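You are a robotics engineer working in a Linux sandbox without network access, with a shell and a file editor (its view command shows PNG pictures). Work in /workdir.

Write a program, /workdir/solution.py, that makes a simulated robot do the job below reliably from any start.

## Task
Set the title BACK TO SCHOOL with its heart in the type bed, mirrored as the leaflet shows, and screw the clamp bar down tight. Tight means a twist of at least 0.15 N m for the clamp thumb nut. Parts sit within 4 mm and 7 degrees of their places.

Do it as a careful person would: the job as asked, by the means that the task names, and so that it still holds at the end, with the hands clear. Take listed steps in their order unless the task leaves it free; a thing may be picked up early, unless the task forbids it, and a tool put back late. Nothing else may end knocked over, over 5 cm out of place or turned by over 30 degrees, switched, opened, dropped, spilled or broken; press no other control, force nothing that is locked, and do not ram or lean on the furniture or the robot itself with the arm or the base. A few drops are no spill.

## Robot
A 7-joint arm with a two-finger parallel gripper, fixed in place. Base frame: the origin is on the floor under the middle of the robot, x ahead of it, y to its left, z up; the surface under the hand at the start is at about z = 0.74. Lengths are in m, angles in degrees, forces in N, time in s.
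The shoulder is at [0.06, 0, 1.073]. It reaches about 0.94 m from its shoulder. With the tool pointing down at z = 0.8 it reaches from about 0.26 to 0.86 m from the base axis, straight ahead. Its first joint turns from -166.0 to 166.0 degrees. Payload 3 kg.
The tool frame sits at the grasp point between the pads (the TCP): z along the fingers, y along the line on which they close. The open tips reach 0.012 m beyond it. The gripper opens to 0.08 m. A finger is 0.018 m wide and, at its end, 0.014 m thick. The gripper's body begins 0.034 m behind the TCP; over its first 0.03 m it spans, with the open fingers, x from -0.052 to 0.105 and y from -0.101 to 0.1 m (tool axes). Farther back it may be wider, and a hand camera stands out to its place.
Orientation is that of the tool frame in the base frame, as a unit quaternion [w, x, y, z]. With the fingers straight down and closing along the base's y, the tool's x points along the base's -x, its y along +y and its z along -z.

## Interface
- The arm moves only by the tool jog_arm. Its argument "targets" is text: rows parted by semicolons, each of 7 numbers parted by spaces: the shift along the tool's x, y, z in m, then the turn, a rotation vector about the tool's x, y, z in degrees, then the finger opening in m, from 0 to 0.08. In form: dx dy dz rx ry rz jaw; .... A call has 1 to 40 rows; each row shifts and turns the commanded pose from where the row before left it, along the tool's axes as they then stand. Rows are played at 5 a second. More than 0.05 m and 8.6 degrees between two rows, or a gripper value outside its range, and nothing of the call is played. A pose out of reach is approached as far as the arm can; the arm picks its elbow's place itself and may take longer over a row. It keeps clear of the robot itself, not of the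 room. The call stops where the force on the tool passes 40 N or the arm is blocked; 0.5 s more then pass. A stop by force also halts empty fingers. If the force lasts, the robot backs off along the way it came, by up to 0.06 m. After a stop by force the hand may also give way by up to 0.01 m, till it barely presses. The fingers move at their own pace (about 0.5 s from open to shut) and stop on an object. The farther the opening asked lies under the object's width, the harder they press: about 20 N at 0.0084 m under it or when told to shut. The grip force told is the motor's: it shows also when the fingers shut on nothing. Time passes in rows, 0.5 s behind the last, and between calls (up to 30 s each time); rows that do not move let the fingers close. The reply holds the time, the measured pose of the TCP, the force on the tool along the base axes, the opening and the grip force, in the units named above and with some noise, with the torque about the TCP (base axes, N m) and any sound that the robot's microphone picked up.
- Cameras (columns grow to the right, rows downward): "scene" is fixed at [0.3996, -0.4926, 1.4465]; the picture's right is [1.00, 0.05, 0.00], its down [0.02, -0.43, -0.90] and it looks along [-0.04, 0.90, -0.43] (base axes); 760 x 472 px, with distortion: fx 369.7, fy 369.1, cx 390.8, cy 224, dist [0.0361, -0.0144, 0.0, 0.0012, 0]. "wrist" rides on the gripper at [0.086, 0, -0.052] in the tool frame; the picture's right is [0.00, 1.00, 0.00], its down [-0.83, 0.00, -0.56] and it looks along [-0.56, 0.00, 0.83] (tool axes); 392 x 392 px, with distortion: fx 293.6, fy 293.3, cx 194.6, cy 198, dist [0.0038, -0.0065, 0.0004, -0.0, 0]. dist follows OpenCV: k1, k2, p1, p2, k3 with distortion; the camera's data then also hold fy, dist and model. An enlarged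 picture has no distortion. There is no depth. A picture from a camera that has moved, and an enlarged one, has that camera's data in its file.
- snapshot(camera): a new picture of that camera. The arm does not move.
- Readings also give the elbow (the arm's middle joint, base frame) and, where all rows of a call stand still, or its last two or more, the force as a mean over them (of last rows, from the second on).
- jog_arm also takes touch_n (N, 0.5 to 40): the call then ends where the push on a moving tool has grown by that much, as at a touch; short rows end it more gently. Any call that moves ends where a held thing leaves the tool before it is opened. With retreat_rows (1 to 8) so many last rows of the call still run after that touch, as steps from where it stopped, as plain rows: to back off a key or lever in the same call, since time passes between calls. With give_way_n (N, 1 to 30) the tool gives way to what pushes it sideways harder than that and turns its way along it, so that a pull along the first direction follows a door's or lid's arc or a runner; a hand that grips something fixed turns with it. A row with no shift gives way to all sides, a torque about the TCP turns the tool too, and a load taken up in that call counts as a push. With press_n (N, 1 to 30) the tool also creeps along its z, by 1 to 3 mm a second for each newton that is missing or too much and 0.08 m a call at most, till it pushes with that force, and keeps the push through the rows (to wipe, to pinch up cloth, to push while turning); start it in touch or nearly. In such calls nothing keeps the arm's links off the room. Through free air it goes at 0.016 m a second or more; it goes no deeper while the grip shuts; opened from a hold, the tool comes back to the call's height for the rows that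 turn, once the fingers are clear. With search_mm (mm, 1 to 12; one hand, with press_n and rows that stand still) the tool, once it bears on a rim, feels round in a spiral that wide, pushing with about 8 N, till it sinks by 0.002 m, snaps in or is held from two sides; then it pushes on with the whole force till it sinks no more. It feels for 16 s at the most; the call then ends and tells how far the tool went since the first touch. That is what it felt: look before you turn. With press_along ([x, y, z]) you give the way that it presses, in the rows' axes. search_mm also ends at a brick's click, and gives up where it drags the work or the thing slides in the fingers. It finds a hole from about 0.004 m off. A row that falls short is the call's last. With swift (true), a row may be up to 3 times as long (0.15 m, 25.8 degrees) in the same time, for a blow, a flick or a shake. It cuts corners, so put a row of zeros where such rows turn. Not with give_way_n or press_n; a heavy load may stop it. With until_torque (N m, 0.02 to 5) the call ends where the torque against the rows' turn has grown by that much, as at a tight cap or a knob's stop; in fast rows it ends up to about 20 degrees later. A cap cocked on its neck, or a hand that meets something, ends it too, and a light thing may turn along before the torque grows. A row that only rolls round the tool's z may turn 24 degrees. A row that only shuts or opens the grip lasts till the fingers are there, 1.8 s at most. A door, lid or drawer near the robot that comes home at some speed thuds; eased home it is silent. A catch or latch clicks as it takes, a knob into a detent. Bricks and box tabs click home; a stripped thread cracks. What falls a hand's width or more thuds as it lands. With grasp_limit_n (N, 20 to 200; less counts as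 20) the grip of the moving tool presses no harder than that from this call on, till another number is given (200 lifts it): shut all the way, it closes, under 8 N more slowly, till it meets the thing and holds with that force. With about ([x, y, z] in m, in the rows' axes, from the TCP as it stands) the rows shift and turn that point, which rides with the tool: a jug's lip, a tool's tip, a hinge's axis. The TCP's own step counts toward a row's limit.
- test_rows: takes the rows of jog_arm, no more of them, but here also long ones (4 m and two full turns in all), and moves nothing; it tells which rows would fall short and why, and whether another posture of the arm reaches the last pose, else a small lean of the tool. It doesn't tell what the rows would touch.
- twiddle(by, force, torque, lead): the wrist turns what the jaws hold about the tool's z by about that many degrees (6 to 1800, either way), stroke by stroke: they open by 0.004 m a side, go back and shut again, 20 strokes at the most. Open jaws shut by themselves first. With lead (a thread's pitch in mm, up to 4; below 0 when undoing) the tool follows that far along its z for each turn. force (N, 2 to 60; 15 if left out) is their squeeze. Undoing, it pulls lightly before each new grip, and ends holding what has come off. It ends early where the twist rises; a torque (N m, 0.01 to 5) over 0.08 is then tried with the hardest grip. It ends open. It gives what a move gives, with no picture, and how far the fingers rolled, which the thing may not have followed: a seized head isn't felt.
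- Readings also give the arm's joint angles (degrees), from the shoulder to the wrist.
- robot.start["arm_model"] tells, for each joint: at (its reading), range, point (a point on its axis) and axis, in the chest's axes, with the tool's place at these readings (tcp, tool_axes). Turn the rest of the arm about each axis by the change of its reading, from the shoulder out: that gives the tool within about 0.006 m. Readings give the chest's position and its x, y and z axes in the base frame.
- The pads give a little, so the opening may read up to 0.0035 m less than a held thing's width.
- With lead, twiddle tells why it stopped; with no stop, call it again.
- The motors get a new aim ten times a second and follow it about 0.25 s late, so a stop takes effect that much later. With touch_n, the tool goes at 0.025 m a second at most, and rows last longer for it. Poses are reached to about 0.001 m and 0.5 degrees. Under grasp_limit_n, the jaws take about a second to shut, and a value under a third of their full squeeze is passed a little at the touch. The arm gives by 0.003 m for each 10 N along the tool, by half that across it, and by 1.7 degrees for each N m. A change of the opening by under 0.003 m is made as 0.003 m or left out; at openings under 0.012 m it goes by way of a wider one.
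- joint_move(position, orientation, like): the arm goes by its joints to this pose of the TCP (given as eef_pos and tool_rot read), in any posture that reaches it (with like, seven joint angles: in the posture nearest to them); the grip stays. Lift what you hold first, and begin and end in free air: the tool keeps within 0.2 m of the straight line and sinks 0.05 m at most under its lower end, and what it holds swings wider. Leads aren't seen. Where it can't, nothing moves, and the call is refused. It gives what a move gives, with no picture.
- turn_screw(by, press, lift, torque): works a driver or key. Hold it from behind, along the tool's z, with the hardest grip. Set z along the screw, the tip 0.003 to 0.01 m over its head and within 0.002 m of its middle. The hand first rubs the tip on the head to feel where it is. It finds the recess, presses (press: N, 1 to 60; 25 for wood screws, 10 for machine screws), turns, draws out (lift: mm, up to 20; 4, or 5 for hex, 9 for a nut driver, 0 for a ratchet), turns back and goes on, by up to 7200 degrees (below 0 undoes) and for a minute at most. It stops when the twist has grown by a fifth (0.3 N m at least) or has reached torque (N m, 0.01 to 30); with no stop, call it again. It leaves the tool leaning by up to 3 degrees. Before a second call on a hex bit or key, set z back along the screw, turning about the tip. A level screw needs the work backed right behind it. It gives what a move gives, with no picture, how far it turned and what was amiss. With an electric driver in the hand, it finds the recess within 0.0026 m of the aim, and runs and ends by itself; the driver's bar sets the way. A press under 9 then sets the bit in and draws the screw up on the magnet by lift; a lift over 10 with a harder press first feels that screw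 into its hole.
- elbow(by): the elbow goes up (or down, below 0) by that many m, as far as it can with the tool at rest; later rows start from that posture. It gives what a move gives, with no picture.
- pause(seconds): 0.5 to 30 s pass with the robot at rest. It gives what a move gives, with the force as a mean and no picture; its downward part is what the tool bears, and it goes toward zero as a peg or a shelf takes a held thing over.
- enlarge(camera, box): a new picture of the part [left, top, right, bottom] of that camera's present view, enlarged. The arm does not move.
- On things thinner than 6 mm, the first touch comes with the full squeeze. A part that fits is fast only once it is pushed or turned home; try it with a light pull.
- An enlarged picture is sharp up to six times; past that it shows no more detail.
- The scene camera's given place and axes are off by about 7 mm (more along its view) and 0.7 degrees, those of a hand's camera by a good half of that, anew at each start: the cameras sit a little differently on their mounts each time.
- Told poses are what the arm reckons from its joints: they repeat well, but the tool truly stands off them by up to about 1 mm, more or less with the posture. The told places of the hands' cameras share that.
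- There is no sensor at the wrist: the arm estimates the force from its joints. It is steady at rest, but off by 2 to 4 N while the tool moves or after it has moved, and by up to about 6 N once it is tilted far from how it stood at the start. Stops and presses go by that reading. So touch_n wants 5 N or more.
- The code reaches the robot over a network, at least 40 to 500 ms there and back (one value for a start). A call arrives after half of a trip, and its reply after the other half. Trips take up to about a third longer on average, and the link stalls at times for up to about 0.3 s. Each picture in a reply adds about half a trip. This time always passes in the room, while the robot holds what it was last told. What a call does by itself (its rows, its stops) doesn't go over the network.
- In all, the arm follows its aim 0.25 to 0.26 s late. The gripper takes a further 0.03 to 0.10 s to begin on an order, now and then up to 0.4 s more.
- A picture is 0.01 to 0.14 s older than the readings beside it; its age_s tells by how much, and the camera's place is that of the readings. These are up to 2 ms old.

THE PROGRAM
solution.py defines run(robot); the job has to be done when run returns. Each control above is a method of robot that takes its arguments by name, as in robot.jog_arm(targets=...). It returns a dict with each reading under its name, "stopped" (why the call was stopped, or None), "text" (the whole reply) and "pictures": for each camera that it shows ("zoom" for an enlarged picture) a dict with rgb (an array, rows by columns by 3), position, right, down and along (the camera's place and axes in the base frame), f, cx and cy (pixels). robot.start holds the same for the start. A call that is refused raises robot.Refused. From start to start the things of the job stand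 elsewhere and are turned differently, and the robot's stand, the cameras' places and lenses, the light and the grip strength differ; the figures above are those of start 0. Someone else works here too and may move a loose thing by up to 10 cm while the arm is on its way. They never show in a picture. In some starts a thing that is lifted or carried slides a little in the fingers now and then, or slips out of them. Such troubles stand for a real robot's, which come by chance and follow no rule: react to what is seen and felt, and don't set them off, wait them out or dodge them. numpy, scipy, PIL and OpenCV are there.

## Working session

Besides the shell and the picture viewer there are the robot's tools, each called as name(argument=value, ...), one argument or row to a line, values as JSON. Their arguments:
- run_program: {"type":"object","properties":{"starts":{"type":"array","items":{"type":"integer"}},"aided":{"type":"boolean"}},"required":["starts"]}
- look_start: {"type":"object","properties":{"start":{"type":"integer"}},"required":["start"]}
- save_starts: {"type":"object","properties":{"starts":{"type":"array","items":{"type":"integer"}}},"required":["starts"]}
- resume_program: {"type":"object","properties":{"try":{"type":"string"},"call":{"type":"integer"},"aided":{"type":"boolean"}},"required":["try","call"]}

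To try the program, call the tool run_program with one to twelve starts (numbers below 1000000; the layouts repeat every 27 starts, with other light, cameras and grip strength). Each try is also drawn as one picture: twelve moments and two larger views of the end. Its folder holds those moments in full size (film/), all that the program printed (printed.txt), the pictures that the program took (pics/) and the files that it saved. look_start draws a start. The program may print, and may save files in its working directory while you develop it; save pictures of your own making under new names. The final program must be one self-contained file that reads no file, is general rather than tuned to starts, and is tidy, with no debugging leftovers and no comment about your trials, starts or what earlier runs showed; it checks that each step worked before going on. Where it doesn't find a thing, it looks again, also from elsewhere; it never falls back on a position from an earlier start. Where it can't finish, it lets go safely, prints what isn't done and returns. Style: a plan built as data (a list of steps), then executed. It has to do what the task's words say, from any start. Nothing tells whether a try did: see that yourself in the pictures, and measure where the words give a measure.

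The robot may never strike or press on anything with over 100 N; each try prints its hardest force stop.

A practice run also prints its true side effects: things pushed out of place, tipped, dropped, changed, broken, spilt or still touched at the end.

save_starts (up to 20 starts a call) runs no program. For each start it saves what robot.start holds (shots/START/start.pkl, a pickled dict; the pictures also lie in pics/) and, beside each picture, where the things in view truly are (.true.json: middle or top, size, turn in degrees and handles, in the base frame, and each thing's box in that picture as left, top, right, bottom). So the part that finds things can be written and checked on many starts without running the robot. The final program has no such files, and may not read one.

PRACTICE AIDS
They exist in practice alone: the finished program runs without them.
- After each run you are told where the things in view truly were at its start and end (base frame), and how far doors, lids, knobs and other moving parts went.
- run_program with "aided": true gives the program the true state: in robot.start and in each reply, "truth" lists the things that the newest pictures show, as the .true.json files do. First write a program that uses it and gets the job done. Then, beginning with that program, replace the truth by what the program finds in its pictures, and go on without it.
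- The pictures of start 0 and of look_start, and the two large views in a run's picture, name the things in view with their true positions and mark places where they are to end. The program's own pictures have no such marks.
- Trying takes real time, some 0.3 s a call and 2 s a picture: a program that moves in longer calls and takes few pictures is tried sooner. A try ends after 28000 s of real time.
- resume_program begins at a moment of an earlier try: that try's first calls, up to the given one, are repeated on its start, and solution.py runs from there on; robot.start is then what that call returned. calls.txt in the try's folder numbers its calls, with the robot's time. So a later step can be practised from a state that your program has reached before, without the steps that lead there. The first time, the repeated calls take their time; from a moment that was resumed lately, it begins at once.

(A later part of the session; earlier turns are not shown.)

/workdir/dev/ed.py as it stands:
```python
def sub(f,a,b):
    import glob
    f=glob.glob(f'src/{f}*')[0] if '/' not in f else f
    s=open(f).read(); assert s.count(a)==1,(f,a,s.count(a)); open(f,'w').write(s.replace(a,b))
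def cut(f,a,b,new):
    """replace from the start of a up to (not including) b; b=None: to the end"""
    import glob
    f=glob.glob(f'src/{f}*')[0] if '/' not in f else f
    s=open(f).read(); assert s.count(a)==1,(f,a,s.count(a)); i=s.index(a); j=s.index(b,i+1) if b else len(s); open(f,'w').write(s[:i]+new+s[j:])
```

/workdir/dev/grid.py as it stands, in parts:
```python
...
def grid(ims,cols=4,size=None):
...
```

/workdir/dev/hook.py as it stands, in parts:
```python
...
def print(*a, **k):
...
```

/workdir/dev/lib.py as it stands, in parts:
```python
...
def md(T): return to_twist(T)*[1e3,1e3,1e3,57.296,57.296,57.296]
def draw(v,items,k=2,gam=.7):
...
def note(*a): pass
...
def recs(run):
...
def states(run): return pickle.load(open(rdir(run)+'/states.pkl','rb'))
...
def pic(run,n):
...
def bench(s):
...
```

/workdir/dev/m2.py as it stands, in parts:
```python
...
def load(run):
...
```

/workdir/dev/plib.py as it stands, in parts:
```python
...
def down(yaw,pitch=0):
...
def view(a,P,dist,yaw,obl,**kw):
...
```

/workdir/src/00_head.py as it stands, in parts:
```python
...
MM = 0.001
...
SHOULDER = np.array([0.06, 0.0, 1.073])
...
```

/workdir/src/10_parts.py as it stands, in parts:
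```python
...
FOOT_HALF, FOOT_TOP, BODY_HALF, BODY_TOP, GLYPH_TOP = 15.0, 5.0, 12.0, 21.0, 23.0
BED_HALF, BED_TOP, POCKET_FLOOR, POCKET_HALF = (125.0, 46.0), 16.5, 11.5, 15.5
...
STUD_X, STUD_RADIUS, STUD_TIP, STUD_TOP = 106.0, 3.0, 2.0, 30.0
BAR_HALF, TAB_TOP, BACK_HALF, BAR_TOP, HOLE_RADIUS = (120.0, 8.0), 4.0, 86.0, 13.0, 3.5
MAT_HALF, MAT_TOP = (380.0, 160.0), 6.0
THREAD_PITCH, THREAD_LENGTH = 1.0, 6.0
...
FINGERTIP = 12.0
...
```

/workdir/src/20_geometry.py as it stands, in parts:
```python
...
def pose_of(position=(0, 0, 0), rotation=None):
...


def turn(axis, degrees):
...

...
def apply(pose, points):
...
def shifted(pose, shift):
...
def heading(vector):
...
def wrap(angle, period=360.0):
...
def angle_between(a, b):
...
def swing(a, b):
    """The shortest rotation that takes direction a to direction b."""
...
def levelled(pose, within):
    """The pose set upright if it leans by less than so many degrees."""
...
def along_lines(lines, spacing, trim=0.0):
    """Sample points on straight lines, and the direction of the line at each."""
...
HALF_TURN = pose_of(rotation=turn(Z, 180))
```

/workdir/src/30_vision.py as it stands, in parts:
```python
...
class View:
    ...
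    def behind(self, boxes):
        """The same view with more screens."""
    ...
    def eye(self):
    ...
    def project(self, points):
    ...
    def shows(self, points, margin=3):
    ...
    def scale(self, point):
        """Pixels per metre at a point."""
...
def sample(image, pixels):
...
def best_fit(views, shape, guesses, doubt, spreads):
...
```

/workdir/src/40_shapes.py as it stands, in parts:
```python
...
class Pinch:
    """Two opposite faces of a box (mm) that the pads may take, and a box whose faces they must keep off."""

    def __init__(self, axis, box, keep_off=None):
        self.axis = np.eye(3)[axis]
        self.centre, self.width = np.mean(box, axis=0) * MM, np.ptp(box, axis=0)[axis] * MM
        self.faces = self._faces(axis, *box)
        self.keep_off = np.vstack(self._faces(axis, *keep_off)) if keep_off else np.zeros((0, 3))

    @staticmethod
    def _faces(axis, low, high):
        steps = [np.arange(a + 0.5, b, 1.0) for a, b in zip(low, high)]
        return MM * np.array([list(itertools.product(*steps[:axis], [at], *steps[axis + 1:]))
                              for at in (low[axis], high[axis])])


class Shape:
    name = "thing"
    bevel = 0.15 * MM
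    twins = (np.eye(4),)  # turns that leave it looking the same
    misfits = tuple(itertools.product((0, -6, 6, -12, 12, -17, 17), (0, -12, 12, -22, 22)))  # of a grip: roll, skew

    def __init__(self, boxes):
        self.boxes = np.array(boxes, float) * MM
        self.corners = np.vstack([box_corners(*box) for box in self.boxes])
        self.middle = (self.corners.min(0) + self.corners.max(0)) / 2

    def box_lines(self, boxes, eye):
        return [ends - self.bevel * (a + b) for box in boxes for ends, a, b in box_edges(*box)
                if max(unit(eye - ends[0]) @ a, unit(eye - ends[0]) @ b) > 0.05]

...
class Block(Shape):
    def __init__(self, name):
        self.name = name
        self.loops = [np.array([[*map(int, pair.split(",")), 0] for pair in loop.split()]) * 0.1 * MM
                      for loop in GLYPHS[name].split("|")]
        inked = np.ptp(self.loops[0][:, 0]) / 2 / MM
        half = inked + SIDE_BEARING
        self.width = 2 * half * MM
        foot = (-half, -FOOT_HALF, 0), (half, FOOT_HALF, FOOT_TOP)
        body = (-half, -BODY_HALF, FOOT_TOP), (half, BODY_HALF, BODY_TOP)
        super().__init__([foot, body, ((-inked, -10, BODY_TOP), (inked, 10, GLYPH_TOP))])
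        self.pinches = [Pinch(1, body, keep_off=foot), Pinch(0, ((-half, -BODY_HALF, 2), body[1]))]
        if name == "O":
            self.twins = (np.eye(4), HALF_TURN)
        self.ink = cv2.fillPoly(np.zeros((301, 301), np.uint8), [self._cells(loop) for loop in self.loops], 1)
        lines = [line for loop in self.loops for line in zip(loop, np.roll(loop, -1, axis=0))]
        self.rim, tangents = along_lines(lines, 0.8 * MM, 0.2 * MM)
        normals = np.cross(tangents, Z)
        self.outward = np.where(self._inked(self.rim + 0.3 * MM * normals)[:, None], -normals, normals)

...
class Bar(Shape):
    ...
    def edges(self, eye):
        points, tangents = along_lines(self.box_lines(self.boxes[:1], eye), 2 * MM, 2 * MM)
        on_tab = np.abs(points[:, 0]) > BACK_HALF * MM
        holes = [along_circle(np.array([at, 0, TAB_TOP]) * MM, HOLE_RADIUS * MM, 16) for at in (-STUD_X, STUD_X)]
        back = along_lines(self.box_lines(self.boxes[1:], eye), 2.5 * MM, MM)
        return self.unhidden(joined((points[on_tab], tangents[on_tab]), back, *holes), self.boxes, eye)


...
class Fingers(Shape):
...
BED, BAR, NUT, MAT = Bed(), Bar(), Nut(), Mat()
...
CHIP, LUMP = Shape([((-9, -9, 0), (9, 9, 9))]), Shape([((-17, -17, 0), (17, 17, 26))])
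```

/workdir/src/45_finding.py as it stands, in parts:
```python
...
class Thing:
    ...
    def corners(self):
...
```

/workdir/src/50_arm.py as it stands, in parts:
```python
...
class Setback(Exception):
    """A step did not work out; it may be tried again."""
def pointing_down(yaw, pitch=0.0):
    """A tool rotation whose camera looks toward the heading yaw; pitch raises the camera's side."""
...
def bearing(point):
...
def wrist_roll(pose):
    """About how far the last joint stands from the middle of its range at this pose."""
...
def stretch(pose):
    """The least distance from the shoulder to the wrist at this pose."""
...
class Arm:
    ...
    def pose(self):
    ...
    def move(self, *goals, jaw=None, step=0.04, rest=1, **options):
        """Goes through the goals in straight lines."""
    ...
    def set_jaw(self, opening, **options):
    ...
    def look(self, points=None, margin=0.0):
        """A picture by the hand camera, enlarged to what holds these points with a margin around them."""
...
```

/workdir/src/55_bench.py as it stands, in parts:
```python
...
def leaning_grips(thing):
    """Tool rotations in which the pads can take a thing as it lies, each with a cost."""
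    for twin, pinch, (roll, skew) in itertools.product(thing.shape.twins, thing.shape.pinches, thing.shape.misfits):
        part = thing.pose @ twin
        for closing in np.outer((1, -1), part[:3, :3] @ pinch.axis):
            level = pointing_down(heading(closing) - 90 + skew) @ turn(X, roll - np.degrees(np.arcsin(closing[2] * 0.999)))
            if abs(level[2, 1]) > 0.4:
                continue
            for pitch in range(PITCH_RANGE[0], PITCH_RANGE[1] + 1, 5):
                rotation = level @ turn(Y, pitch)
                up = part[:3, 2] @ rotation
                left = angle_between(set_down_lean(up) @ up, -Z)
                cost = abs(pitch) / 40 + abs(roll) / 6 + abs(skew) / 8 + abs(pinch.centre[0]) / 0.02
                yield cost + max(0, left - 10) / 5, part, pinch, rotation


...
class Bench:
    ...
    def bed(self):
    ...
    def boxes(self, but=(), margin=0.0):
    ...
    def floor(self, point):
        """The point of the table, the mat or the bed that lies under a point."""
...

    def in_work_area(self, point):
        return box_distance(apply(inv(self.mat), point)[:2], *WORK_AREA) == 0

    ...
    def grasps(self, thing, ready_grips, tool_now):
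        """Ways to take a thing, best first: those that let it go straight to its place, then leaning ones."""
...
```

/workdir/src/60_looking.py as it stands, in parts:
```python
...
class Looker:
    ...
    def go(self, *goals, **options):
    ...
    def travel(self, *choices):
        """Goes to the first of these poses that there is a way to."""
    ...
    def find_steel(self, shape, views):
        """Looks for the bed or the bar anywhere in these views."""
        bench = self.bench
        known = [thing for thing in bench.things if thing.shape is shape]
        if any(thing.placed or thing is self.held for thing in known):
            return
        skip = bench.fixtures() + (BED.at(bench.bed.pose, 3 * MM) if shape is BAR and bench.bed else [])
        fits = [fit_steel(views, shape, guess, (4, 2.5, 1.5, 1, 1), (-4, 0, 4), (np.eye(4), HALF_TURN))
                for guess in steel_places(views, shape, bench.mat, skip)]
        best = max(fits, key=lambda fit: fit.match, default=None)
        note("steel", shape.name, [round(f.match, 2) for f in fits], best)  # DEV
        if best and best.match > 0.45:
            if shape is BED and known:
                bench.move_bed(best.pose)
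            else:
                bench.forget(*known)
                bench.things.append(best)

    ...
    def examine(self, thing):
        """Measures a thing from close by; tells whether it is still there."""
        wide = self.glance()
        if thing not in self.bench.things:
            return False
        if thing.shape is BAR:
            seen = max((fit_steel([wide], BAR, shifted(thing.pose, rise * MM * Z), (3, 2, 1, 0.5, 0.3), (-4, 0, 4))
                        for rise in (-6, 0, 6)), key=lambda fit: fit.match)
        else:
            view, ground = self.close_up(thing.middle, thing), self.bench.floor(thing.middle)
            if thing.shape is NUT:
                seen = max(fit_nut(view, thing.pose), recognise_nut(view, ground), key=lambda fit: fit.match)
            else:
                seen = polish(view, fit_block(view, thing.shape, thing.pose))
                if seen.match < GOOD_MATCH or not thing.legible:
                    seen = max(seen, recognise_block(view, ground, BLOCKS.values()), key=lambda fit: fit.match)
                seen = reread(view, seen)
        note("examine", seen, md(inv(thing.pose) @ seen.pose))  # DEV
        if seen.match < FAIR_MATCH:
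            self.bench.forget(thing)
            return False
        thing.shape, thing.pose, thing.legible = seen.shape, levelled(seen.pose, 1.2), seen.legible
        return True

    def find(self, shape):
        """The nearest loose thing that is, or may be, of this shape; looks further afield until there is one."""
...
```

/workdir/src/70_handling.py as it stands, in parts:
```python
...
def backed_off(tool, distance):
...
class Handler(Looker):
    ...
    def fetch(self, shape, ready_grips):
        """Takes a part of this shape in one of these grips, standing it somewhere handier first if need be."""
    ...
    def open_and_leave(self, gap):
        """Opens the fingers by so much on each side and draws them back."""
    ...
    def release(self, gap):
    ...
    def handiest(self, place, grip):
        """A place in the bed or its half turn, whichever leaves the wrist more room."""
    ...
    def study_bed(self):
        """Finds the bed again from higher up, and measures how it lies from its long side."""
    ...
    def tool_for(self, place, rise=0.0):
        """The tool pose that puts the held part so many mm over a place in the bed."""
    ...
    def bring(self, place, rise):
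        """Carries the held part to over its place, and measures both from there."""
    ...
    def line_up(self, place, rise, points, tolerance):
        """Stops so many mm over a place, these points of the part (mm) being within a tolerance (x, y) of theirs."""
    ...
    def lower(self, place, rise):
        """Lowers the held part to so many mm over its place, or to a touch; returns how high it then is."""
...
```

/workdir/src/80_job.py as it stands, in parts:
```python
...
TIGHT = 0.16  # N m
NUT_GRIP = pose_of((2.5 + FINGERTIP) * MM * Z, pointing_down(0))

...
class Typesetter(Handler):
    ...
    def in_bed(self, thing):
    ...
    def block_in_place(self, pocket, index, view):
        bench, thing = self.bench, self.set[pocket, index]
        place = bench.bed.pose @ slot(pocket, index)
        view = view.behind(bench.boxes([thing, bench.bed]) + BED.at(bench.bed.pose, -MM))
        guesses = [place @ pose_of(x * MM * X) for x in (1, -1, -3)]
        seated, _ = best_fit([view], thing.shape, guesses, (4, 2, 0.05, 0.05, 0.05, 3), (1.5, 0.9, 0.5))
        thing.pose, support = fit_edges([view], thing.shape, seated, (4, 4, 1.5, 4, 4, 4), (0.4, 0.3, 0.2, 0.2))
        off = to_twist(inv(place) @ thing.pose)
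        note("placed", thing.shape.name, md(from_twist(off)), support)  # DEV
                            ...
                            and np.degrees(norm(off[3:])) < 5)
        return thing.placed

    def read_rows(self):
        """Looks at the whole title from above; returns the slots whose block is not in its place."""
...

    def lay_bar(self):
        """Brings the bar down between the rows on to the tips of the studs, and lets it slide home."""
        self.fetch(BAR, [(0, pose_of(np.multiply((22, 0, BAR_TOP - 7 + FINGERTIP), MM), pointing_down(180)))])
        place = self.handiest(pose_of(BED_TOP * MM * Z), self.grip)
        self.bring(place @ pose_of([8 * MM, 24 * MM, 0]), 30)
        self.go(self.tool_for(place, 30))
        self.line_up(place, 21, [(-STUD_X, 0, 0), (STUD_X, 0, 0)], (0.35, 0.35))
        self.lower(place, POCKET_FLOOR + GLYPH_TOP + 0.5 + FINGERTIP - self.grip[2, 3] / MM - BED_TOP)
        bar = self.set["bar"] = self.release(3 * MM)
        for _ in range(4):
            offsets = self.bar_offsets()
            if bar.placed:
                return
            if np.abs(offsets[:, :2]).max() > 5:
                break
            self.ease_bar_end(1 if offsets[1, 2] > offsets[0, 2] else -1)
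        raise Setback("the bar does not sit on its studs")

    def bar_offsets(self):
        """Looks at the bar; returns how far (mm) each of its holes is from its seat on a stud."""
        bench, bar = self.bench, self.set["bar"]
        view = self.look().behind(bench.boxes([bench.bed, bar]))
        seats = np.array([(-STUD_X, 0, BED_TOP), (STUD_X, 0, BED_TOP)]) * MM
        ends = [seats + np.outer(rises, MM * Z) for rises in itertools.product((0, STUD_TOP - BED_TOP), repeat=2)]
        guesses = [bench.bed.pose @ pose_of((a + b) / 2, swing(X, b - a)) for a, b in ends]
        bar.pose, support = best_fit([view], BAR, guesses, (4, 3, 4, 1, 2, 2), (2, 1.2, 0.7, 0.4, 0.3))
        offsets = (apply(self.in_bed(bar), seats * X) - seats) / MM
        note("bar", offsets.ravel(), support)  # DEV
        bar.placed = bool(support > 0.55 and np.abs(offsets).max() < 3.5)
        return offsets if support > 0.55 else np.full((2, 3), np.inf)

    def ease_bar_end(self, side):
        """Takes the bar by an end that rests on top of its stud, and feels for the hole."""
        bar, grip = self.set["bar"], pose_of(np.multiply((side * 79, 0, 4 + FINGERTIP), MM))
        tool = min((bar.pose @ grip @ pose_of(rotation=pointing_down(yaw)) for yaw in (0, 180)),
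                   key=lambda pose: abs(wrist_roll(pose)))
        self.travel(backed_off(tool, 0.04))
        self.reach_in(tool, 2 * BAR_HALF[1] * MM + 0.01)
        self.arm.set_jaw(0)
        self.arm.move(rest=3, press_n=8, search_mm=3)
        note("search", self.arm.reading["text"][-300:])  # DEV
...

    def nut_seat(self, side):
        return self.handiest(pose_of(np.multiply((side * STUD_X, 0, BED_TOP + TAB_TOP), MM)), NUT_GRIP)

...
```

View /workdir/v/a.png

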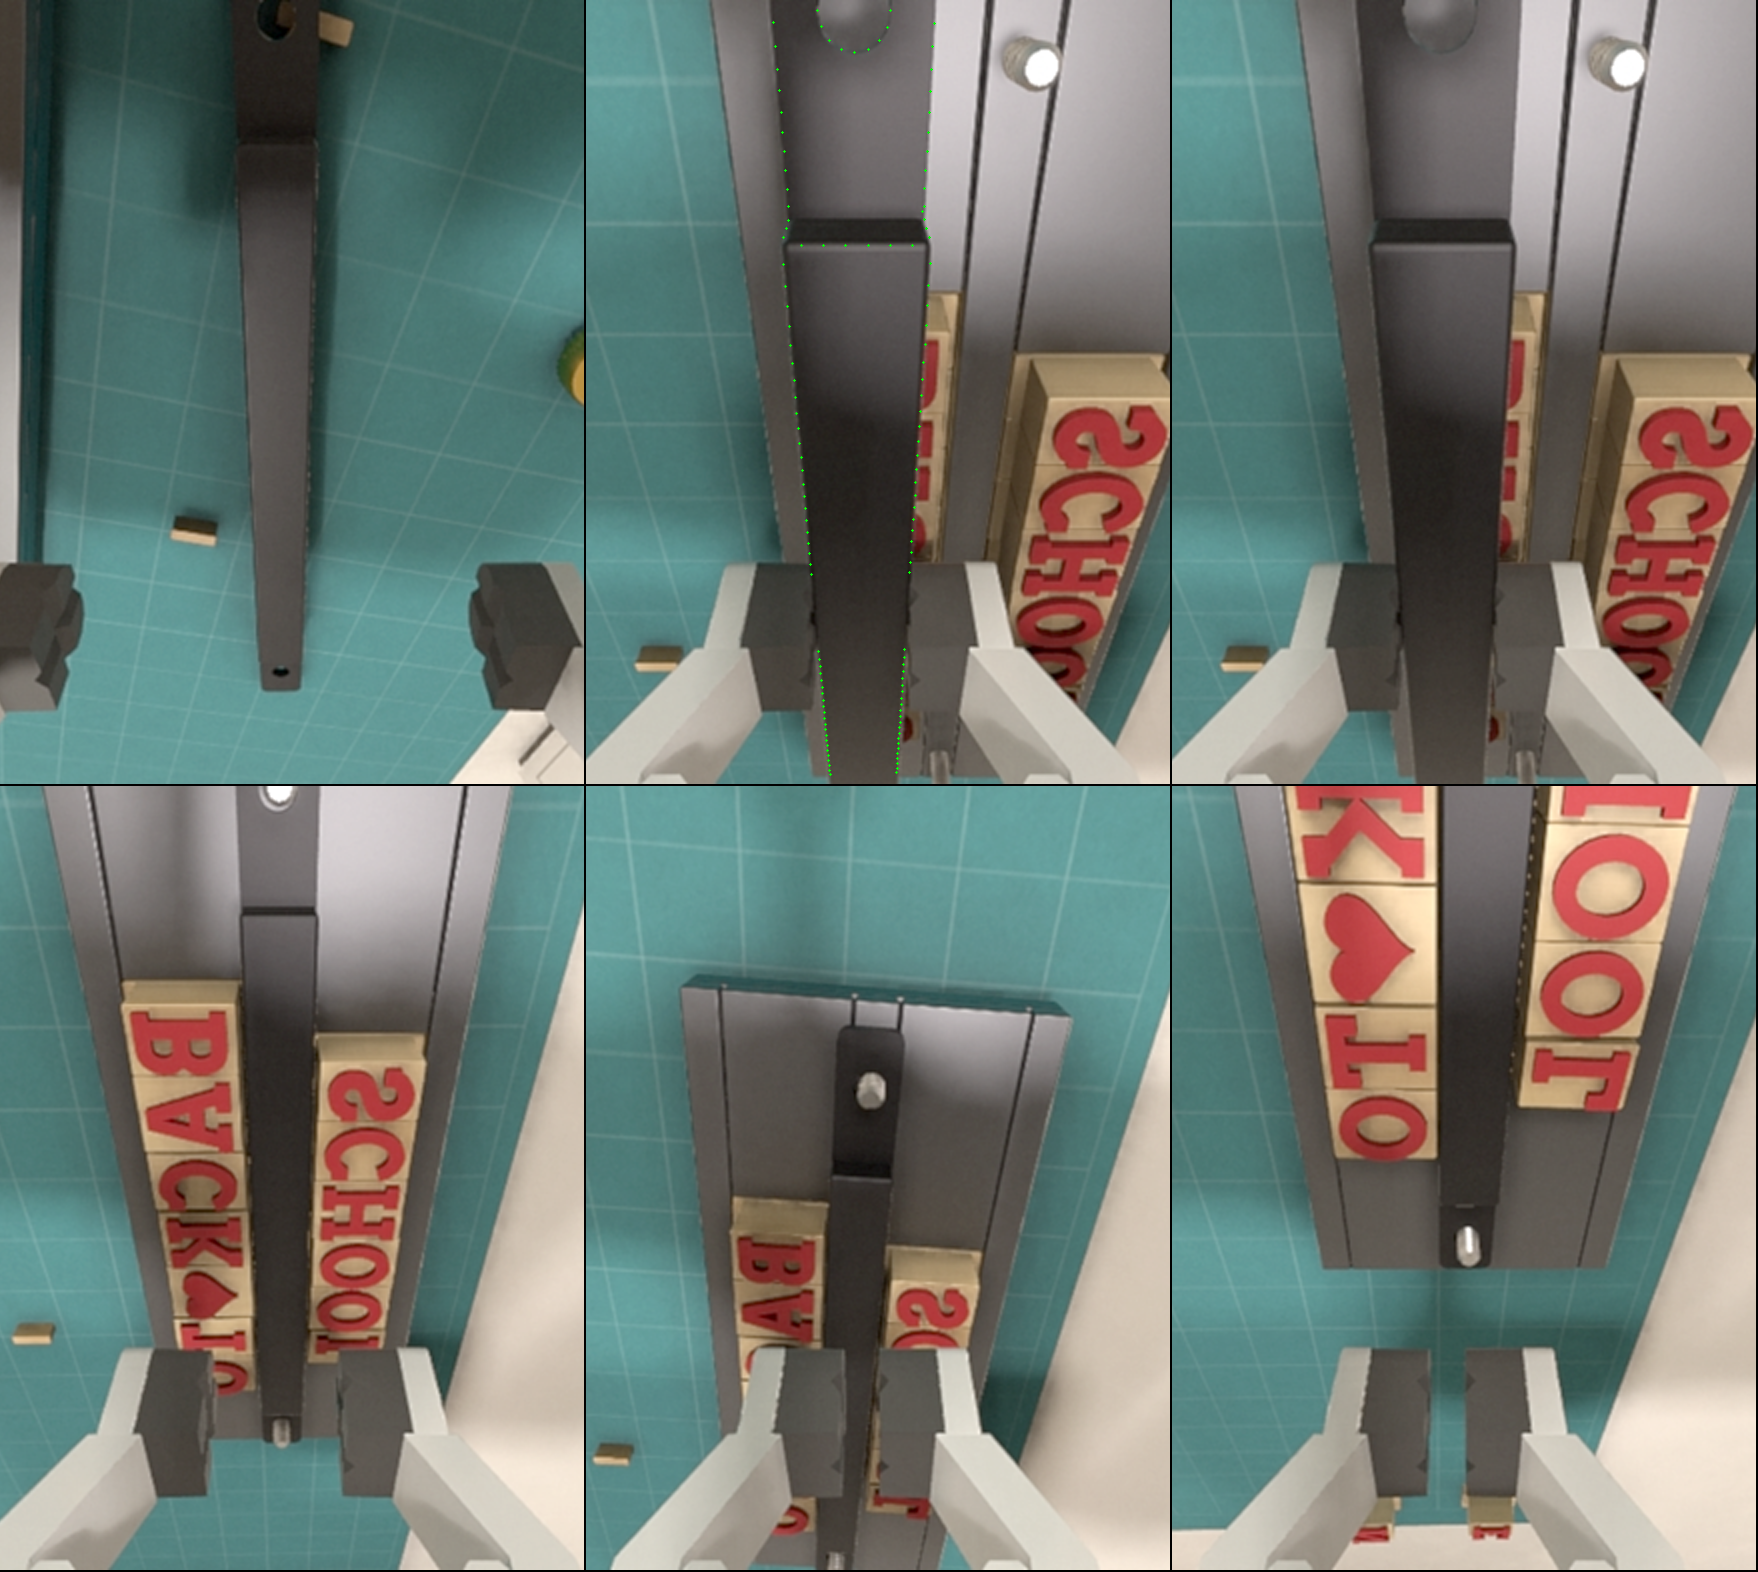

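```bash
cd /workdir && python3 - <<'E'
exec(open('dev/lib.py').read())
R=recs('021_start17')
for n in (486,494,495,503,513,523):
    k,kw,r=R[n]
    for t in r.get('truth',[]):
        if 'bar' in str(t) or 'bed' in str(t): print(n,{a:b for a,b in t.items() if 'box' not in a})
print([ (n,r[0]) for n,r in R.items() if 'truth' in r[2]][-12:])
E
ls runs | tail -20; grep -E "in hand|examine|shut|bar" runs/015*/notes.txt | cut -c1-150
```

```text
486 {'name': 'steel type bed', 'centre': [0.575, -0.05, 0.761], 'size': [0.25, 0.092, 0.03], 'yaw': -90.0, 'tilt': 0, 'foot_top_z': [0.746, 0.776]}
486 {'name': 'black clamp bar', 'centre': [0.689, -0.084, 0.756], 'size': [0.24, 0.016, 0.013], 'yaw': 104.0, 'tilt': 2, 'foot_top_z': [0.746, 0.767]}
494 {'name': 'steel type bed', 'centre': [0.575, -0.05, 0.761], 'size': [0.25, 0.092, 0.03], 'yaw': -90.0, 'tilt': 0, 'foot_top_z': [0.746, 0.776]}
494 {'name': 'black clamp bar', 'centre': [0.6, -0.056, 0.797], 'size': [0.24, 0.016, 0.013], 'yaw': -90.0, 'tilt': 2, 'foot_top_z': [0.79, 0.805]}
495 {'name': 'steel type bed', 'centre': [0.575, -0.05, 0.761], 'size': [0.25, 0.092, 0.03], 'yaw': -90.0, 'tilt': 0, 'foot_top_z': [0.746, 0.776]}
495 {'name': 'black clamp bar', 'centre': [0.6, -0.056, 0.797], 'size': [0.24, 0.016, 0.013], 'yaw': -90.0, 'tilt': 2, 'foot_top_z': [0.79, 0.805]}
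503 {'name': 'steel type bed', 'centre': [0.575, -0.05, 0.761], 'size': [0.25, 0.092, 0.03], 'yaw': -90.0, 'tilt': 0, 'foot_top_z': [0.746, 0.776]}
503 {'name': 'black clamp bar', 'centre': [0.575, -0.049, 0.769], 'size': [0.24, 0.016, 0.013], 'yaw': -90.0, 'tilt': 0, 'foot_top_z': [0.763, 0.776]}
513 {'name': 'steel type bed', 'centre': [0.575, -0.05, 0.761], 'size': [0.25, 0.092, 0.03], 'yaw': -90.0, 'tilt': 0, 'foot_top_z': [0.746, 0.776]}
513 {'name': 'black clamp bar', 'centre': [0.576, -0.049, 0.769], 'size': [0.24, 0.016, 0.013], 'yaw': -90.0, 'tilt': 0, 'foot_top_z': [0.763, 0.776]}
523 {'name': 'steel type bed', 'centre': [0.575, -0.05, 0.761], 'size': [0.25, 0.092, 0.03], 'yaw': -90.0, 'tilt': 0, 'foot_top_z': [0.746, 0.776]}
523 {'name': 'black clamp bar', 'centre': [0.576, -0.05, 0.769], 'size': [0.24, 0.016, 0.013], 'yaw': -90.0, 'tilt': 0, 'foot_top_z': [0.763, 0.776]}
[(514, 'test_rows'), (515, 'jog_arm'), (516, 'jog_arm'), (517, 'jog_arm'), (518, 'jog_arm'), (519, 'jog_arm'), (520, 'jog_arm'), (521, 'jog_arm'), (522, 'jog_arm'), (523, 'enlarge'), (524, 'jog_arm'), (525, 'jog_arm')]
006_start17
007_start6
008_start6
009_start21
009_start22
009_start24
010_start6
011_start2
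012_start2
013_start2
014_start2
015_start2
016_start2
017_start2
018_start2
019_start2
020_start2
021_start0
021_start17
021_start24
#420 examine L@[707.2 272.3 758.7] yaw 116.8 tilt 0.5 m 0.88 [-0.49 -1.4   1.38  0.4   1.02  0.23]
#424 shut 0.0233 0.024 24.7 [-0.22 -0.61 -1.03 -0.07  0.09  0.14]
#429 in hand [-0.46 -0.   -0.53 -0.08  0.34  0.22] 0.8065 0.0233
#438 ===== 17 lay the clamp bar on robot 638s real 547s
#441 examine bar@[670.7  51.1 760.2] yaw 90.3 tilt 0.5 m 0.82 [-0.27  0.09  5.35 -2.74 -1.92  1.03]
#445 shut 0.0153 0.016 25.1 [ 0.11 -0.18  0.08  0.08  0.08  0.12]
#451 in hand [ 0.08  0.18 -3.42  0.6  -1.71  0.08] 0.8415 0.0153
```

```bash
cd /workdir
cat > dev/t11.py <<'E'
exec(open('dev/lib.py').read())
run='021_start17'; ims=[]
g0=pose_of(np.multiply((22,0,18),MM),pointing_down(180))
b=bench(states(run)[19])
v=pic(run,495); T=v.tool@inv(g0); ims.append(draw(v,[(BAR,T)],3)[:,400:-400])
# width profile
for x in range(-60,110,10):
    z=13 if x<86 else 4
    ys=np.arange(-11,11,.02); P=apply(T,np.array([[(x+d,y,z) for y in ys] for d in (-2,-1,0,1,2)])*MM)
    if not v.shows(P[2,[100,-100]]).all(): continue
    g=sample(v.smooth,v.project(P)).mean(0); d=norm(gaussian_filter1d(g,10,axis=0,order=1),axis=1); h=len(ys)//2
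    print(x,ys[d[:h].argmax()].round(2),ys[h+d[h:].argmax()].round(2),round(v.scale(P[2,h])/1000,1))
for n in (503,513,523):
    v=pic(run,n); T=b.bed.pose@pose_of(BED_TOP*MM*Z); ims.append(draw(v,[(BAR,T)],3)[:,400:-400])
cv2.imwrite('v/a.png',grid(ims,4))
E
python3 dev/t11.py
```

```text
-30 -7.42 7.42 2.3
-20 -7.34 7.42 2.4
-10 -8.18 7.5 2.5
40 -9.68 7.66 3.4
50 -7.7 7.54 3.6
60 -9.64 7.52 3.9
70 -9.6 7.56 4.2
80 -7.92 7.6 4.5
90 -7.92 8.16 4.4
100 -7.92 8.2 4.8
```

View /workdir/v/a.png

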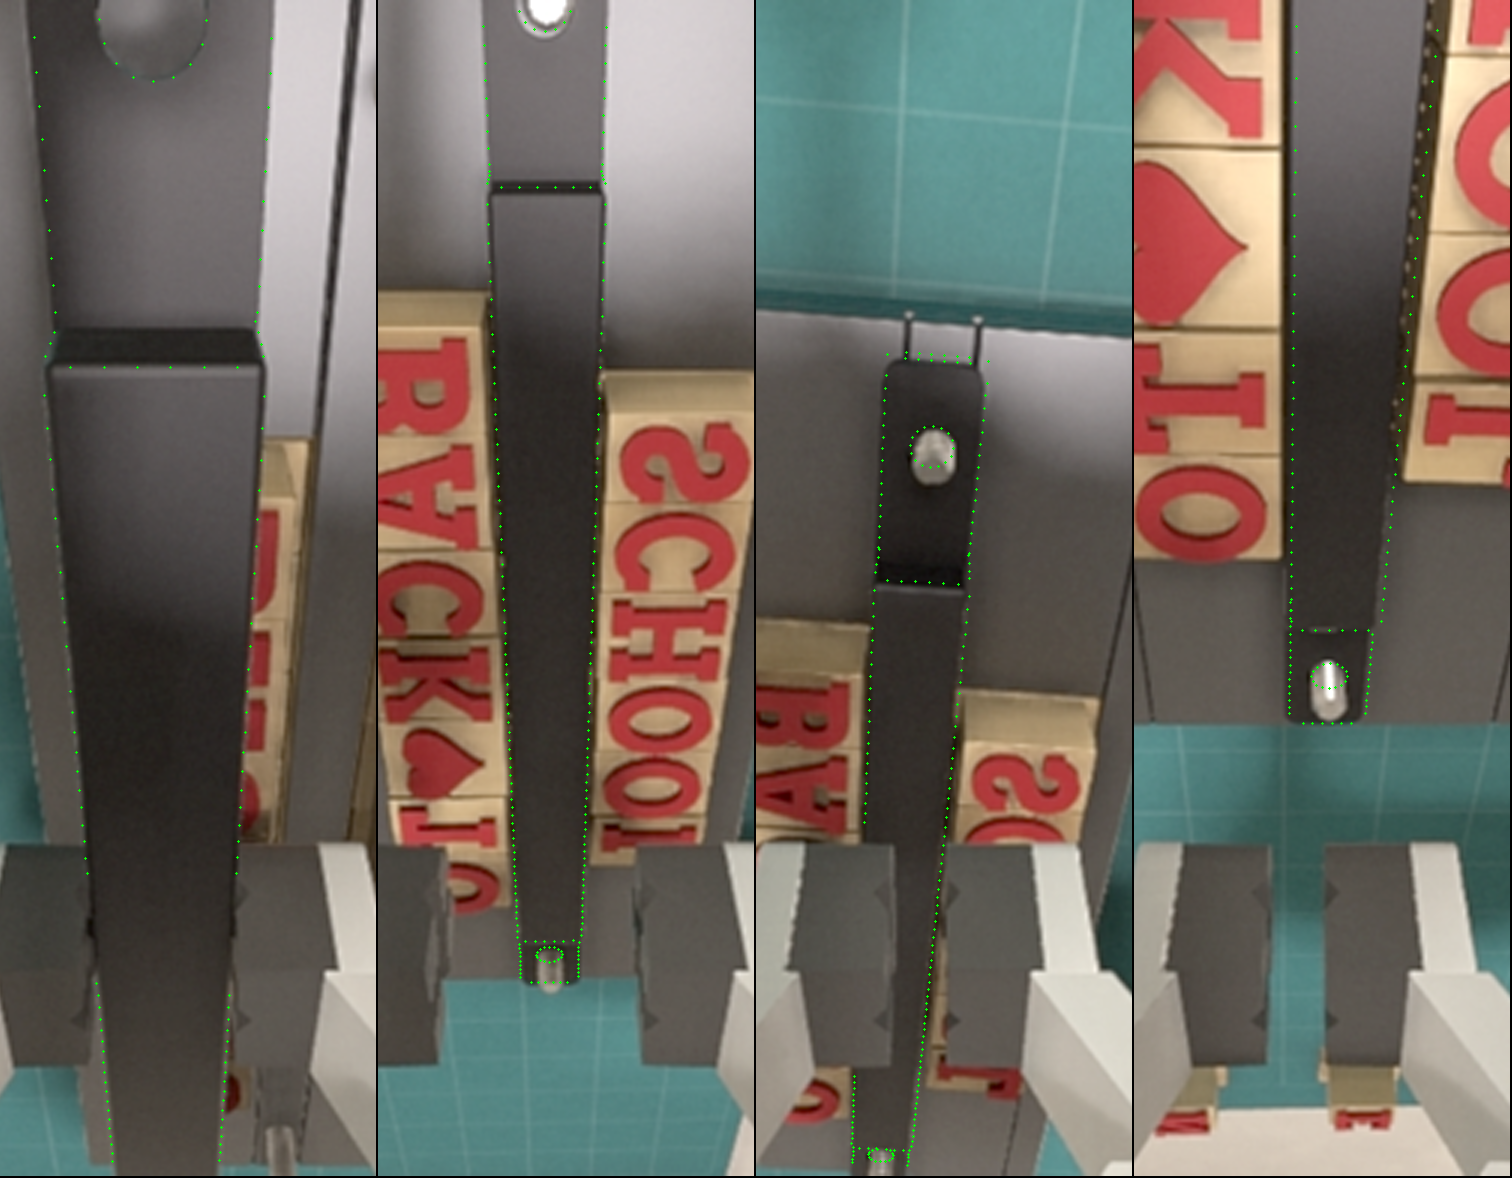

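```bash
cd /workdir && cat dev/lay.py | head -30; cat > dev/t12.py <<'E'
exec(open('dev/lib.py').read())
for run,k in (('021_start17',19),('021_start0',18),('021_start24',10)):
    b=bench(states(run)[k])
    for t in b.things:
        if t.shape in (NUT,BAR,CHIP,LUMP): print(run,t.shape.name,(t.middle*1000).round(1),round(heading(t.pose[:3,0]),1),round(angle_between(t.pose[:3,2],Z),1),round(t.match,2),'r',round(norm((t.middle-SHOULDER)[:2]),3))
for s in range(27):
    f=glob.glob(f'shots/{s}/pics/*scene*.true.json') or glob.glob(f'shots/{s}/*scene*.true.json')
    T=json.load(open(f[0])); T=T if isinstance(T,list) else T.get('things',T)
    for t in T:
        if 'bar' in t['name']:
            c=np.array(t['centre']); u=turn(Z,t['yaw'])@X
            print(s,'bar',c,t['yaw'],t['tilt'],'r',[round(norm((c+u*x-SHOULDER)[:2]),3) for x in (-.08,0,.08)],'off tangent',round(wrap(t['yaw']-bearing(c)-90,180)))
E
python3 dev/t12.py
```

```text
import pickle,json
for f in('00_head','20_geometry','30_vision'): exec(open(f'src/{f}.py').read())
exec(open('dev/p5.py').read())
np.set_printoptions(precision=3,suppress=True,linewidth=160)
for s in range(27):
    st=pickle.load(open(f'shots/{s}/start.pkl','rb')); t=json.load(open(f'shots/{s}/pics/000_scene.true.json'))['things']
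    mat=find_mat(View(st['pictures']['scene'])); r=lambda c:np.hypot(c[0]-.06,c[1]); m=lambda c:apply(inv(mat),c)[:2].round(2); my=heading(mat[:3,0])
    bar=[o for o in t if 'bar' in o['name']][0]; c=np.array(bar['centre']); e=turn(Z,bar['yaw'])@X
    print(s,'bar r %.2f (%.2f %.2f) ang %d'%(r(c),r(c-.1*e),r(c+.1*e),wrap(bar['yaw']-heading(c-SHOULDER),180)),m(c),int(wrap(bar['yaw']-my,180)),'z',bar['foot_top_z'][0],bar['tilt'],'| bed %.2f'%r(t[0]['centre']),m(t[0]['centre']),int(wrap(t[0]['yaw']-my)),'| nut',['%.2f/%d'%(r(o['centre']),o['tilt']) for o in t if 'nut' in o['name']],'| far/side',['%s %.2f a%d t%d y%.2f'%(o['name'][7],r(o['centre']),wrap(o['yaw']-heading(o['centre']-SHOULDER),180),o['tilt'],m(o['centre'])[1]) for o in t if 'block' in o['name'] and (r(o['centre'])>.825 or o['tilt']>25)])
021_start17 thing [ 216.9 -412.8  744.5] 0.0 0.0 1.0 r 0.442
021_start17 nut [773.7  38.1 753.2] -0.0 0.5 0.87 r 0.715
021_start17 nut [769.1 -33.  744.9] -149.3 4.5 0.85 r 0.71
021_start17 bar [577.4 -50.3 769.1] -89.4 0.4 0.83 r 0.52
021_start0 thing [331.2 195.7 744.5] 0.0 0.0 1.0 r 0.334
021_start0 nut [461.3 668.  752.6] 30.0 0.5 0.88 r 0.779
021_start0 nut [542.9 624.7 747.6] -29.9 3.8 0.87 r 0.79
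021_start0 bar [678.1 589.  750.6] -43.6 2.5 0.82 r 0.854
021_start0 thing [630.  535.3 750.5] 0.0 0.0 1.0 r 0.782
021_start24 thing [321.8  54.  744.5] 0.0 0.0 1.0 r 0.267
021_start24 thing [320.2 384.7 744.5] 0.0 0.0 1.0 r 0.464
021_start24 thing [319.8 580.1 744.5] 0.0 0.0 1.0 r 0.636
021_start24 nut [815.1 235.6 747.8] -30.9 5.0 0.87 r 0.791
021_start24 thing [769.9 320.2 750.5] 0.0 0.0 1.0 r 0.779
021_start24 nut [801.4  35.  748.3] -119.2 5.0 0.87 r 0.742
021_start24 bar [855.9 321.5 753.9] 87.3 2.7 0.8 r 0.858
0 bar [0.68 0.59 0.75] 136.0 0 r [np.float64(0.86), np.float64(0.853), np.float64(0.853)] off tangent 2
1 bar [0.51 0.58 0.76] -45.0 0 r [np.float64(0.748), np.float64(0.733), np.float64(0.728)] off tangent -7
2 bar [0.67 0.05 0.76] -90.0 0 r [np.float64(0.624), np.float64(0.612), np.float64(0.611)] off tangent -5
3 bar [0.56 0.58 0.75] -33.0 0 r [np.float64(0.762), np.float64(0.769), np.float64(0.783)] off tangent 8
4 bar [0.58 0.44 0.76] -45.0 0 r [np.float64(0.678), np.float64(0.68), np.float64(0.691)] off tangent 5
5 bar [0.48 0.54 0.76] -45.0 0 r [np.float64(0.697), np.float64(0.683), np.float64(0.678)] off tangent -7
6 bar [ 0.67 -0.05  0.76] -90.0 0 r [np.float64(0.611), np.float64(0.612), np.float64(0.624)] off tangent 5
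7 bar [0.54 0.54 0.76] -45.0 0 r [np.float64(0.737), np.float64(0.728), np.float64(0.728)] off tangent -3
8 bar [0.58 0.51 0.76] -45.0 0 r [np.float64(0.731), np.float64(0.728), np.float64(0.733)] off tangent 1
9 bar [0.67 0.55 0.75] -44.0 0 r [np.float64(0.821), np.float64(0.823), np.float64(0.833)] off tangent 4
10 bar [0.54 0.47 0.76] -45.0 0 r [np.float64(0.681), np.float64(0.677), np.float64(0.683)] off tangent 1
11 bar [0.75 0.5  0.75] 149.0 0 r [np.float64(0.883), np.float64(0.849), np.float64(0.82)] off tangent 23
12 bar [ 0.67 -0.1   0.76] -90.0 0 r [np.float64(0.61), np.float64(0.618), np.float64(0.636)] off tangent 9
13 bar [0.58 0.44 0.76] -45.0 0 r [np.float64(0.678), np.float64(0.68), np.float64(0.691)] off tangent 5
14 bar [0.67 0.49 0.75] 127.0 0 r [np.float64(0.779), np.float64(0.778), np.float64(0.785)] off tangent -2
15 bar [0.58 0.58 0.76] -45.0 0 r [np.float64(0.787), np.float64(0.779), np.float64(0.779)] off tangent -3
16 bar [0.54 0.47 0.76] -45.0 0 r [np.float64(0.681), np.float64(0.677), np.float64(0.683)] off tangent 1
17 bar [ 0.69 -0.08  0.76] 104.0 2 r [np.float64(0.668), np.float64(0.634), np.float64(0.61)] off tangent 22
18 bar [0.47 0.74 0.75] -61.0 0 r [np.float64(0.885), np.float64(0.84), np.float64(0.8)] off tangent -32
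19 bar [ 0.79 -0.06  0.75] 84.0 0 r [np.float64(0.74), np.float64(0.737), np.float64(0.743)] off tangent -1
20 bar [0.51 0.51 0.76] -45.0 0 r [np.float64(0.688), np.float64(0.679), np.float64(0.678)] off tangent -4
21 bar [0.62 0.41 0.75] 134.0 0 r [np.float64(0.711), np.float64(0.696), np.float64(0.689)] off tangent 8
22 bar [ 0.75 -0.11  0.75] -82.0 0 r [np.float64(0.682), np.float64(0.701), np.float64(0.728)] off tangent 17
23 bar [0.75 0.01 0.75] 95.0 0 r [np.float64(0.703), np.float64(0.693), np.float64(0.693)] off tangent 4
24 bar [0.85 0.32 0.75] 87.0 0 r [np.float64(0.826), np.float64(0.857), np.float64(0.894)] off tangent -25
25 bar [ 0.37 -0.58  0.76] -135.0 0 r [np.float64(0.638), np.float64(0.657), np.float64(0.684)] off tangent 17
26 bar [0.67 0.53 0.75] -47.0 0 r [np.float64(0.809), np.float64(0.808), np.float64(0.815)] off tangent 2
```

```bash
cd /workdir && python3 - <<'E'
exec(open('dev/ed.py').read())
sub('40','''    def box_lines(self, boxes, eye):
        return [ends - self.bevel * (a + b) for''','''    @staticmethod
    def box_lines(boxes, eye, bevel=BEVEL):
        return [ends - bevel * MM * (a + b) for''')
sub('40','    bevel = 0.15 * MM\n','')
s=open('src/40_shapes.py').read().replace('self.bevel *','BEVEL * MM *'); open('src/40_shapes.py','w').write(s)
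sub('10','MAT_HALF, MAT_TOP','BEVEL, BACK_BEVEL = 0.15, 0.38\nMAT_HALF, MAT_TOP')
sub('40','along_lines(self.box_lines(self.boxes[:1], eye), 2 * MM, 2 * MM)\n        on_tab','along_lines(self.box_lines(self.boxes[:1], eye, 0), 2 * MM, 2 * MM)\n        on_tab')
sub('40','self.box_lines(self.boxes[1:], eye), 2.5','self.box_lines(self.boxes[1:], eye, BACK_BEVEL), 2.5')
sub('40','''    twins = (np.eye(4), HALF_TURN)

    def __init__(self):
        x, y = BAR_HALF''','''    twins = (np.eye(4), HALF_TURN)
    misfits = tuple(itertools.product(range(-27, 28, 3), (0, -10, 10)))

    def __init__(self):
        x, y = BAR_HALF''')
sub('55','if abs(level[2, 1]) > 0.4:','if abs(level[2, 1]) > 0.46:')
sub('55','''    def in_work_area(self''','''    def ground(self, thing, eye, within=0.0):
        """Slides a thing along the line of sight on to the floor, if it seems to be under it or this near over it."""
        thing.pose = levelled(thing.pose, 1.2 if thing.shape is BAR else 7)
        over = thing.corners[:, 2].min() - min(self.floor(corner)[2] for corner in thing.corners)
        if over < within:
            ray = thing.middle - eye
            thing.pose = shifted(thing.pose, -ray * over / ray[2])
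        return thing

    def in_work_area(self''')
sub('60','''                bench.things.append(best)''','''                bench.things.append(bench.ground(best, best.middle + Z) if shape is BAR else best)''')
sub('60','''< 0.04:
            return thing
''','''< 0.04:
            return self.bench.ground(thing, view.eye)
''')
sub('60','''        thing.shape, thing.pose, thing.legible = seen.shape, levelled(seen.pose, 1.2), seen.legible
''','''        thing.shape, thing.pose, thing.legible = seen.shape, levelled(seen.pose, 1.2), seen.legible
        if thing.shape in (BAR, NUT):
            self.bench.ground(thing, wide.eye, 3 * MM)
''')
cut('80','    def lay_bar','    def nut_seat','''    def lay_bar(self):
        """Brings the bar down between the rows on to the tips of the studs, and lets it slide home."""
        self.fetch(BAR, [(0, BAR_GRIP)])
        place = self.handiest(pose_of(BED_TOP * MM * Z), self.grip)
        self.bring(place @ pose_of([8 * MM, 24 * MM, 0]), 30)
        self.go(self.tool_for(place, 30))
        self.line_up(place, 21, [(-STUD_X, 0, 0), (STUD_X, 0, 0)], (0.35, 0.35))
        fingertips = apply(place @ self.grip, Fingers(self.arm.opening).corners)[:, 2].min() / MM
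        self.lower(place, max(8, POCKET_FLOOR + GLYPH_TOP + 2 - fingertips))
        bar = self.set["bar"] = self.release(3 * MM)
        for _ in range(4):
            self.study_bed()
            high = self.high_bar_ends()
            if bar.placed:
                return
            if len(high) != 1:
                break
            self.ease_bar_end(*high)
        raise Setback("the bar does not sit on its studs")

    def high_bar_ends(self):
        """Looks at the bar from the bed's long side; returns the ends that have not gone down their studs."""
        bench, bar = self.bench, self.set["bar"]
        seats = np.array([(-STUD_X, 0, BED_TOP), (STUD_X, 0, BED_TOP)]) * MM
        views = [self.look(apply(bench.bed.pose, seat * [0.9, 1, 1.5]), 0.036).behind(bench.boxes([bench.bed, bar]))
                 for seat in seats]
        ends = [seats + np.outer(rises, MM * Z) for rises in itertools.product((0, 6, 13), repeat=2)]
        guesses = [bench.bed.pose @ pose_of((a + b) / 2, swing(X, b - a)) for a, b in ends]
        bar.pose, support = best_fit(views, BAR, guesses, (2, 0.7, 2, 0.3, 1, 0.3), (1.5, 0.9, 0.5, 0.3))
        offsets = (apply(self.in_bed(bar), seats * X) - seats) / MM
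        note("bar", offsets.ravel(), support)  # DEV
        bar.placed = bool(support > 0.55 and np.abs(offsets).max() < 3.5)
        return [side for side, offset in zip((-1, 1), offsets) if support > 0.55 and offset[2] >= 3.5]

    def ease_bar_end(self, side):
        """Rests the shut fingers on an end of the bar that hangs on its stud, and jiggles it down."""
        spot = apply(self.set["bar"].pose, np.multiply((side * 81, 0, BAR_TOP + FINGERTIP), MM))
        tool = min((pose_of(spot, self.bench.bed.pose[:3, :3] @ pointing_down(yaw)) for yaw in (0, 180)),
                   key=lambda pose: abs(wrist_roll(pose)))
        self.travel(backed_off(tool, 0.03))
        self.arm.set_jaw(0)
        self.arm.move(backed_off(tool, -5 * MM), step=2 * MM, touch_n=5, free=False)
        ring = [self.arm.aim @ pose_of(turn(Z, 45 * k) @ X * 0.12 * k * MM) for k in range(1, 20)]
        self.arm.move(*ring, self.arm.aim, press_n=5)
        note("ease", md(inv(tool) @ self.arm.pose), self.arm.reading["ft_force"])  # DEV
        self.open_and_leave(0)

''')
sub('80','''        self.bar_offsets()
        wrong''','''        self.high_bar_ends()
        wrong''')
sub('80','NUT_GRIP = pose_of','BAR_GRIP = pose_of(np.multiply((22, 0, BAR_TOP - 7 + FINGERTIP), MM), pointing_down(180))\nNUT_GRIP = pose_of')
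E
cat > dev/t12.py <<'E'
exec(open('dev/lib.py').read())
for run,k in (('021_start17',19),('021_start0',18),('021_start24',10)):
    s=states(run)[k]; b=bench(s)
    for t in b.things:
        if t.shape in (NUT,BAR) and not t.placed:
            b.ground(t,t.middle+Z); t0=time.time()
            G=list(itertools.islice(b.grasps(t,[(0,BAR_GRIP if t.shape is BAR else NUT_GRIP)],s['aim']),3))
            print(run,t.shape.name,(t.middle*1000).round(1),'r',round(norm((t.middle-SHOULDER)[:2]),3),round(time.time()-t0,1),'s')
            for g in G: print('    ',g.ready,md(inv(g.part)@g.tool)[:3],g.tool[2,:3],round(g.opening,4),round(stretch(g.tool),4))
E
python3 dev/t12.py
```

```text
021_start17 nut [773.7  38.1 753.2] r 0.715 0.0 s
     True [ 0.   0.  14.5] [-0.  0. -1.] 0.034 0.6352
     True [ 0.   0.  14.5] [ 0.  0. -1.] 0.034 0.6352
     True [ 0.   0.  14.5] [ 0.  0. -1.] 0.034 0.6352
021_start17 nut [769.5 -33.  751.5] r 0.71 0.0 s
     True [ 0.   0.  14.5] [-0.  0. -1.] 0.034 0.6312
     True [ 0.   0.  14.5] [-0. -0. -1.] 0.034 0.6312
     True [ 0.   0.  14.5] [-0.  0. -1.] 0.034 0.6312
021_start0 nut [461.3 668.  752.6] r 0.779 0.0 s
     True [-0.  -0.  14.5] [-0.  0. -1.] 0.034 0.6992
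     True [ 0.   0.  14.5] [-0.  0. -1.] 0.034 0.6992
     True [-0.   0.  14.5] [-0.  0. -1.] 0.034 0.6992
021_start0 nut [543.  625.1 751.5] r 0.79 0.0 s
     True [ 0.   0.  14.5] [ 0. -0. -1.] 0.034 0.7098
     True [ 0.   0.  14.5] [ 0. -0. -1.] 0.034 0.7098
     True [ 0.   0.  14.5] [ 0. -0. -1.] 0.034 0.7098
021_start0 bar [678.1 589.  753.1] r 0.854 1.0 s
021_start24 nut [815.5 235.5 751.5] r 0.791 0.0 s
     True [ 0.   0.  14.5] [-0. -0. -1.] 0.0256 0.7113
     True [ 0.   0.  14.5] [-0. -0. -1.] 0.0256 0.7113
     True [ 0.   0.  14.5] [-0.  0. -1.] 0.034 0.7113
021_start24 nut [801.9  35.2 751.5] r 0.743 0.0 s
     True [ 0.   0.  14.5] [ 0. -0. -1.] 0.034 0.6632
     True [ 0.   0.  14.5] [ 0. -0. -1.] 0.034 0.6632
     True [-0.   0.  14.5] [ 0. -0. -1.] 0.034 0.6632
021_start24 bar [855.9 321.5 753.9] r 0.858 0.8 s
     False [25.46 -1.86 18.19] [-0.33 -0.2  -0.92] 0.0297 0.7134
     False [22.25 -2.56 18.53] [-0.17 -0.25 -0.95] 0.0302 0.714
     False [22.48 -2.66 19.02] [-0.25 -0.25 -0.93] 0.0302 0.7099
```

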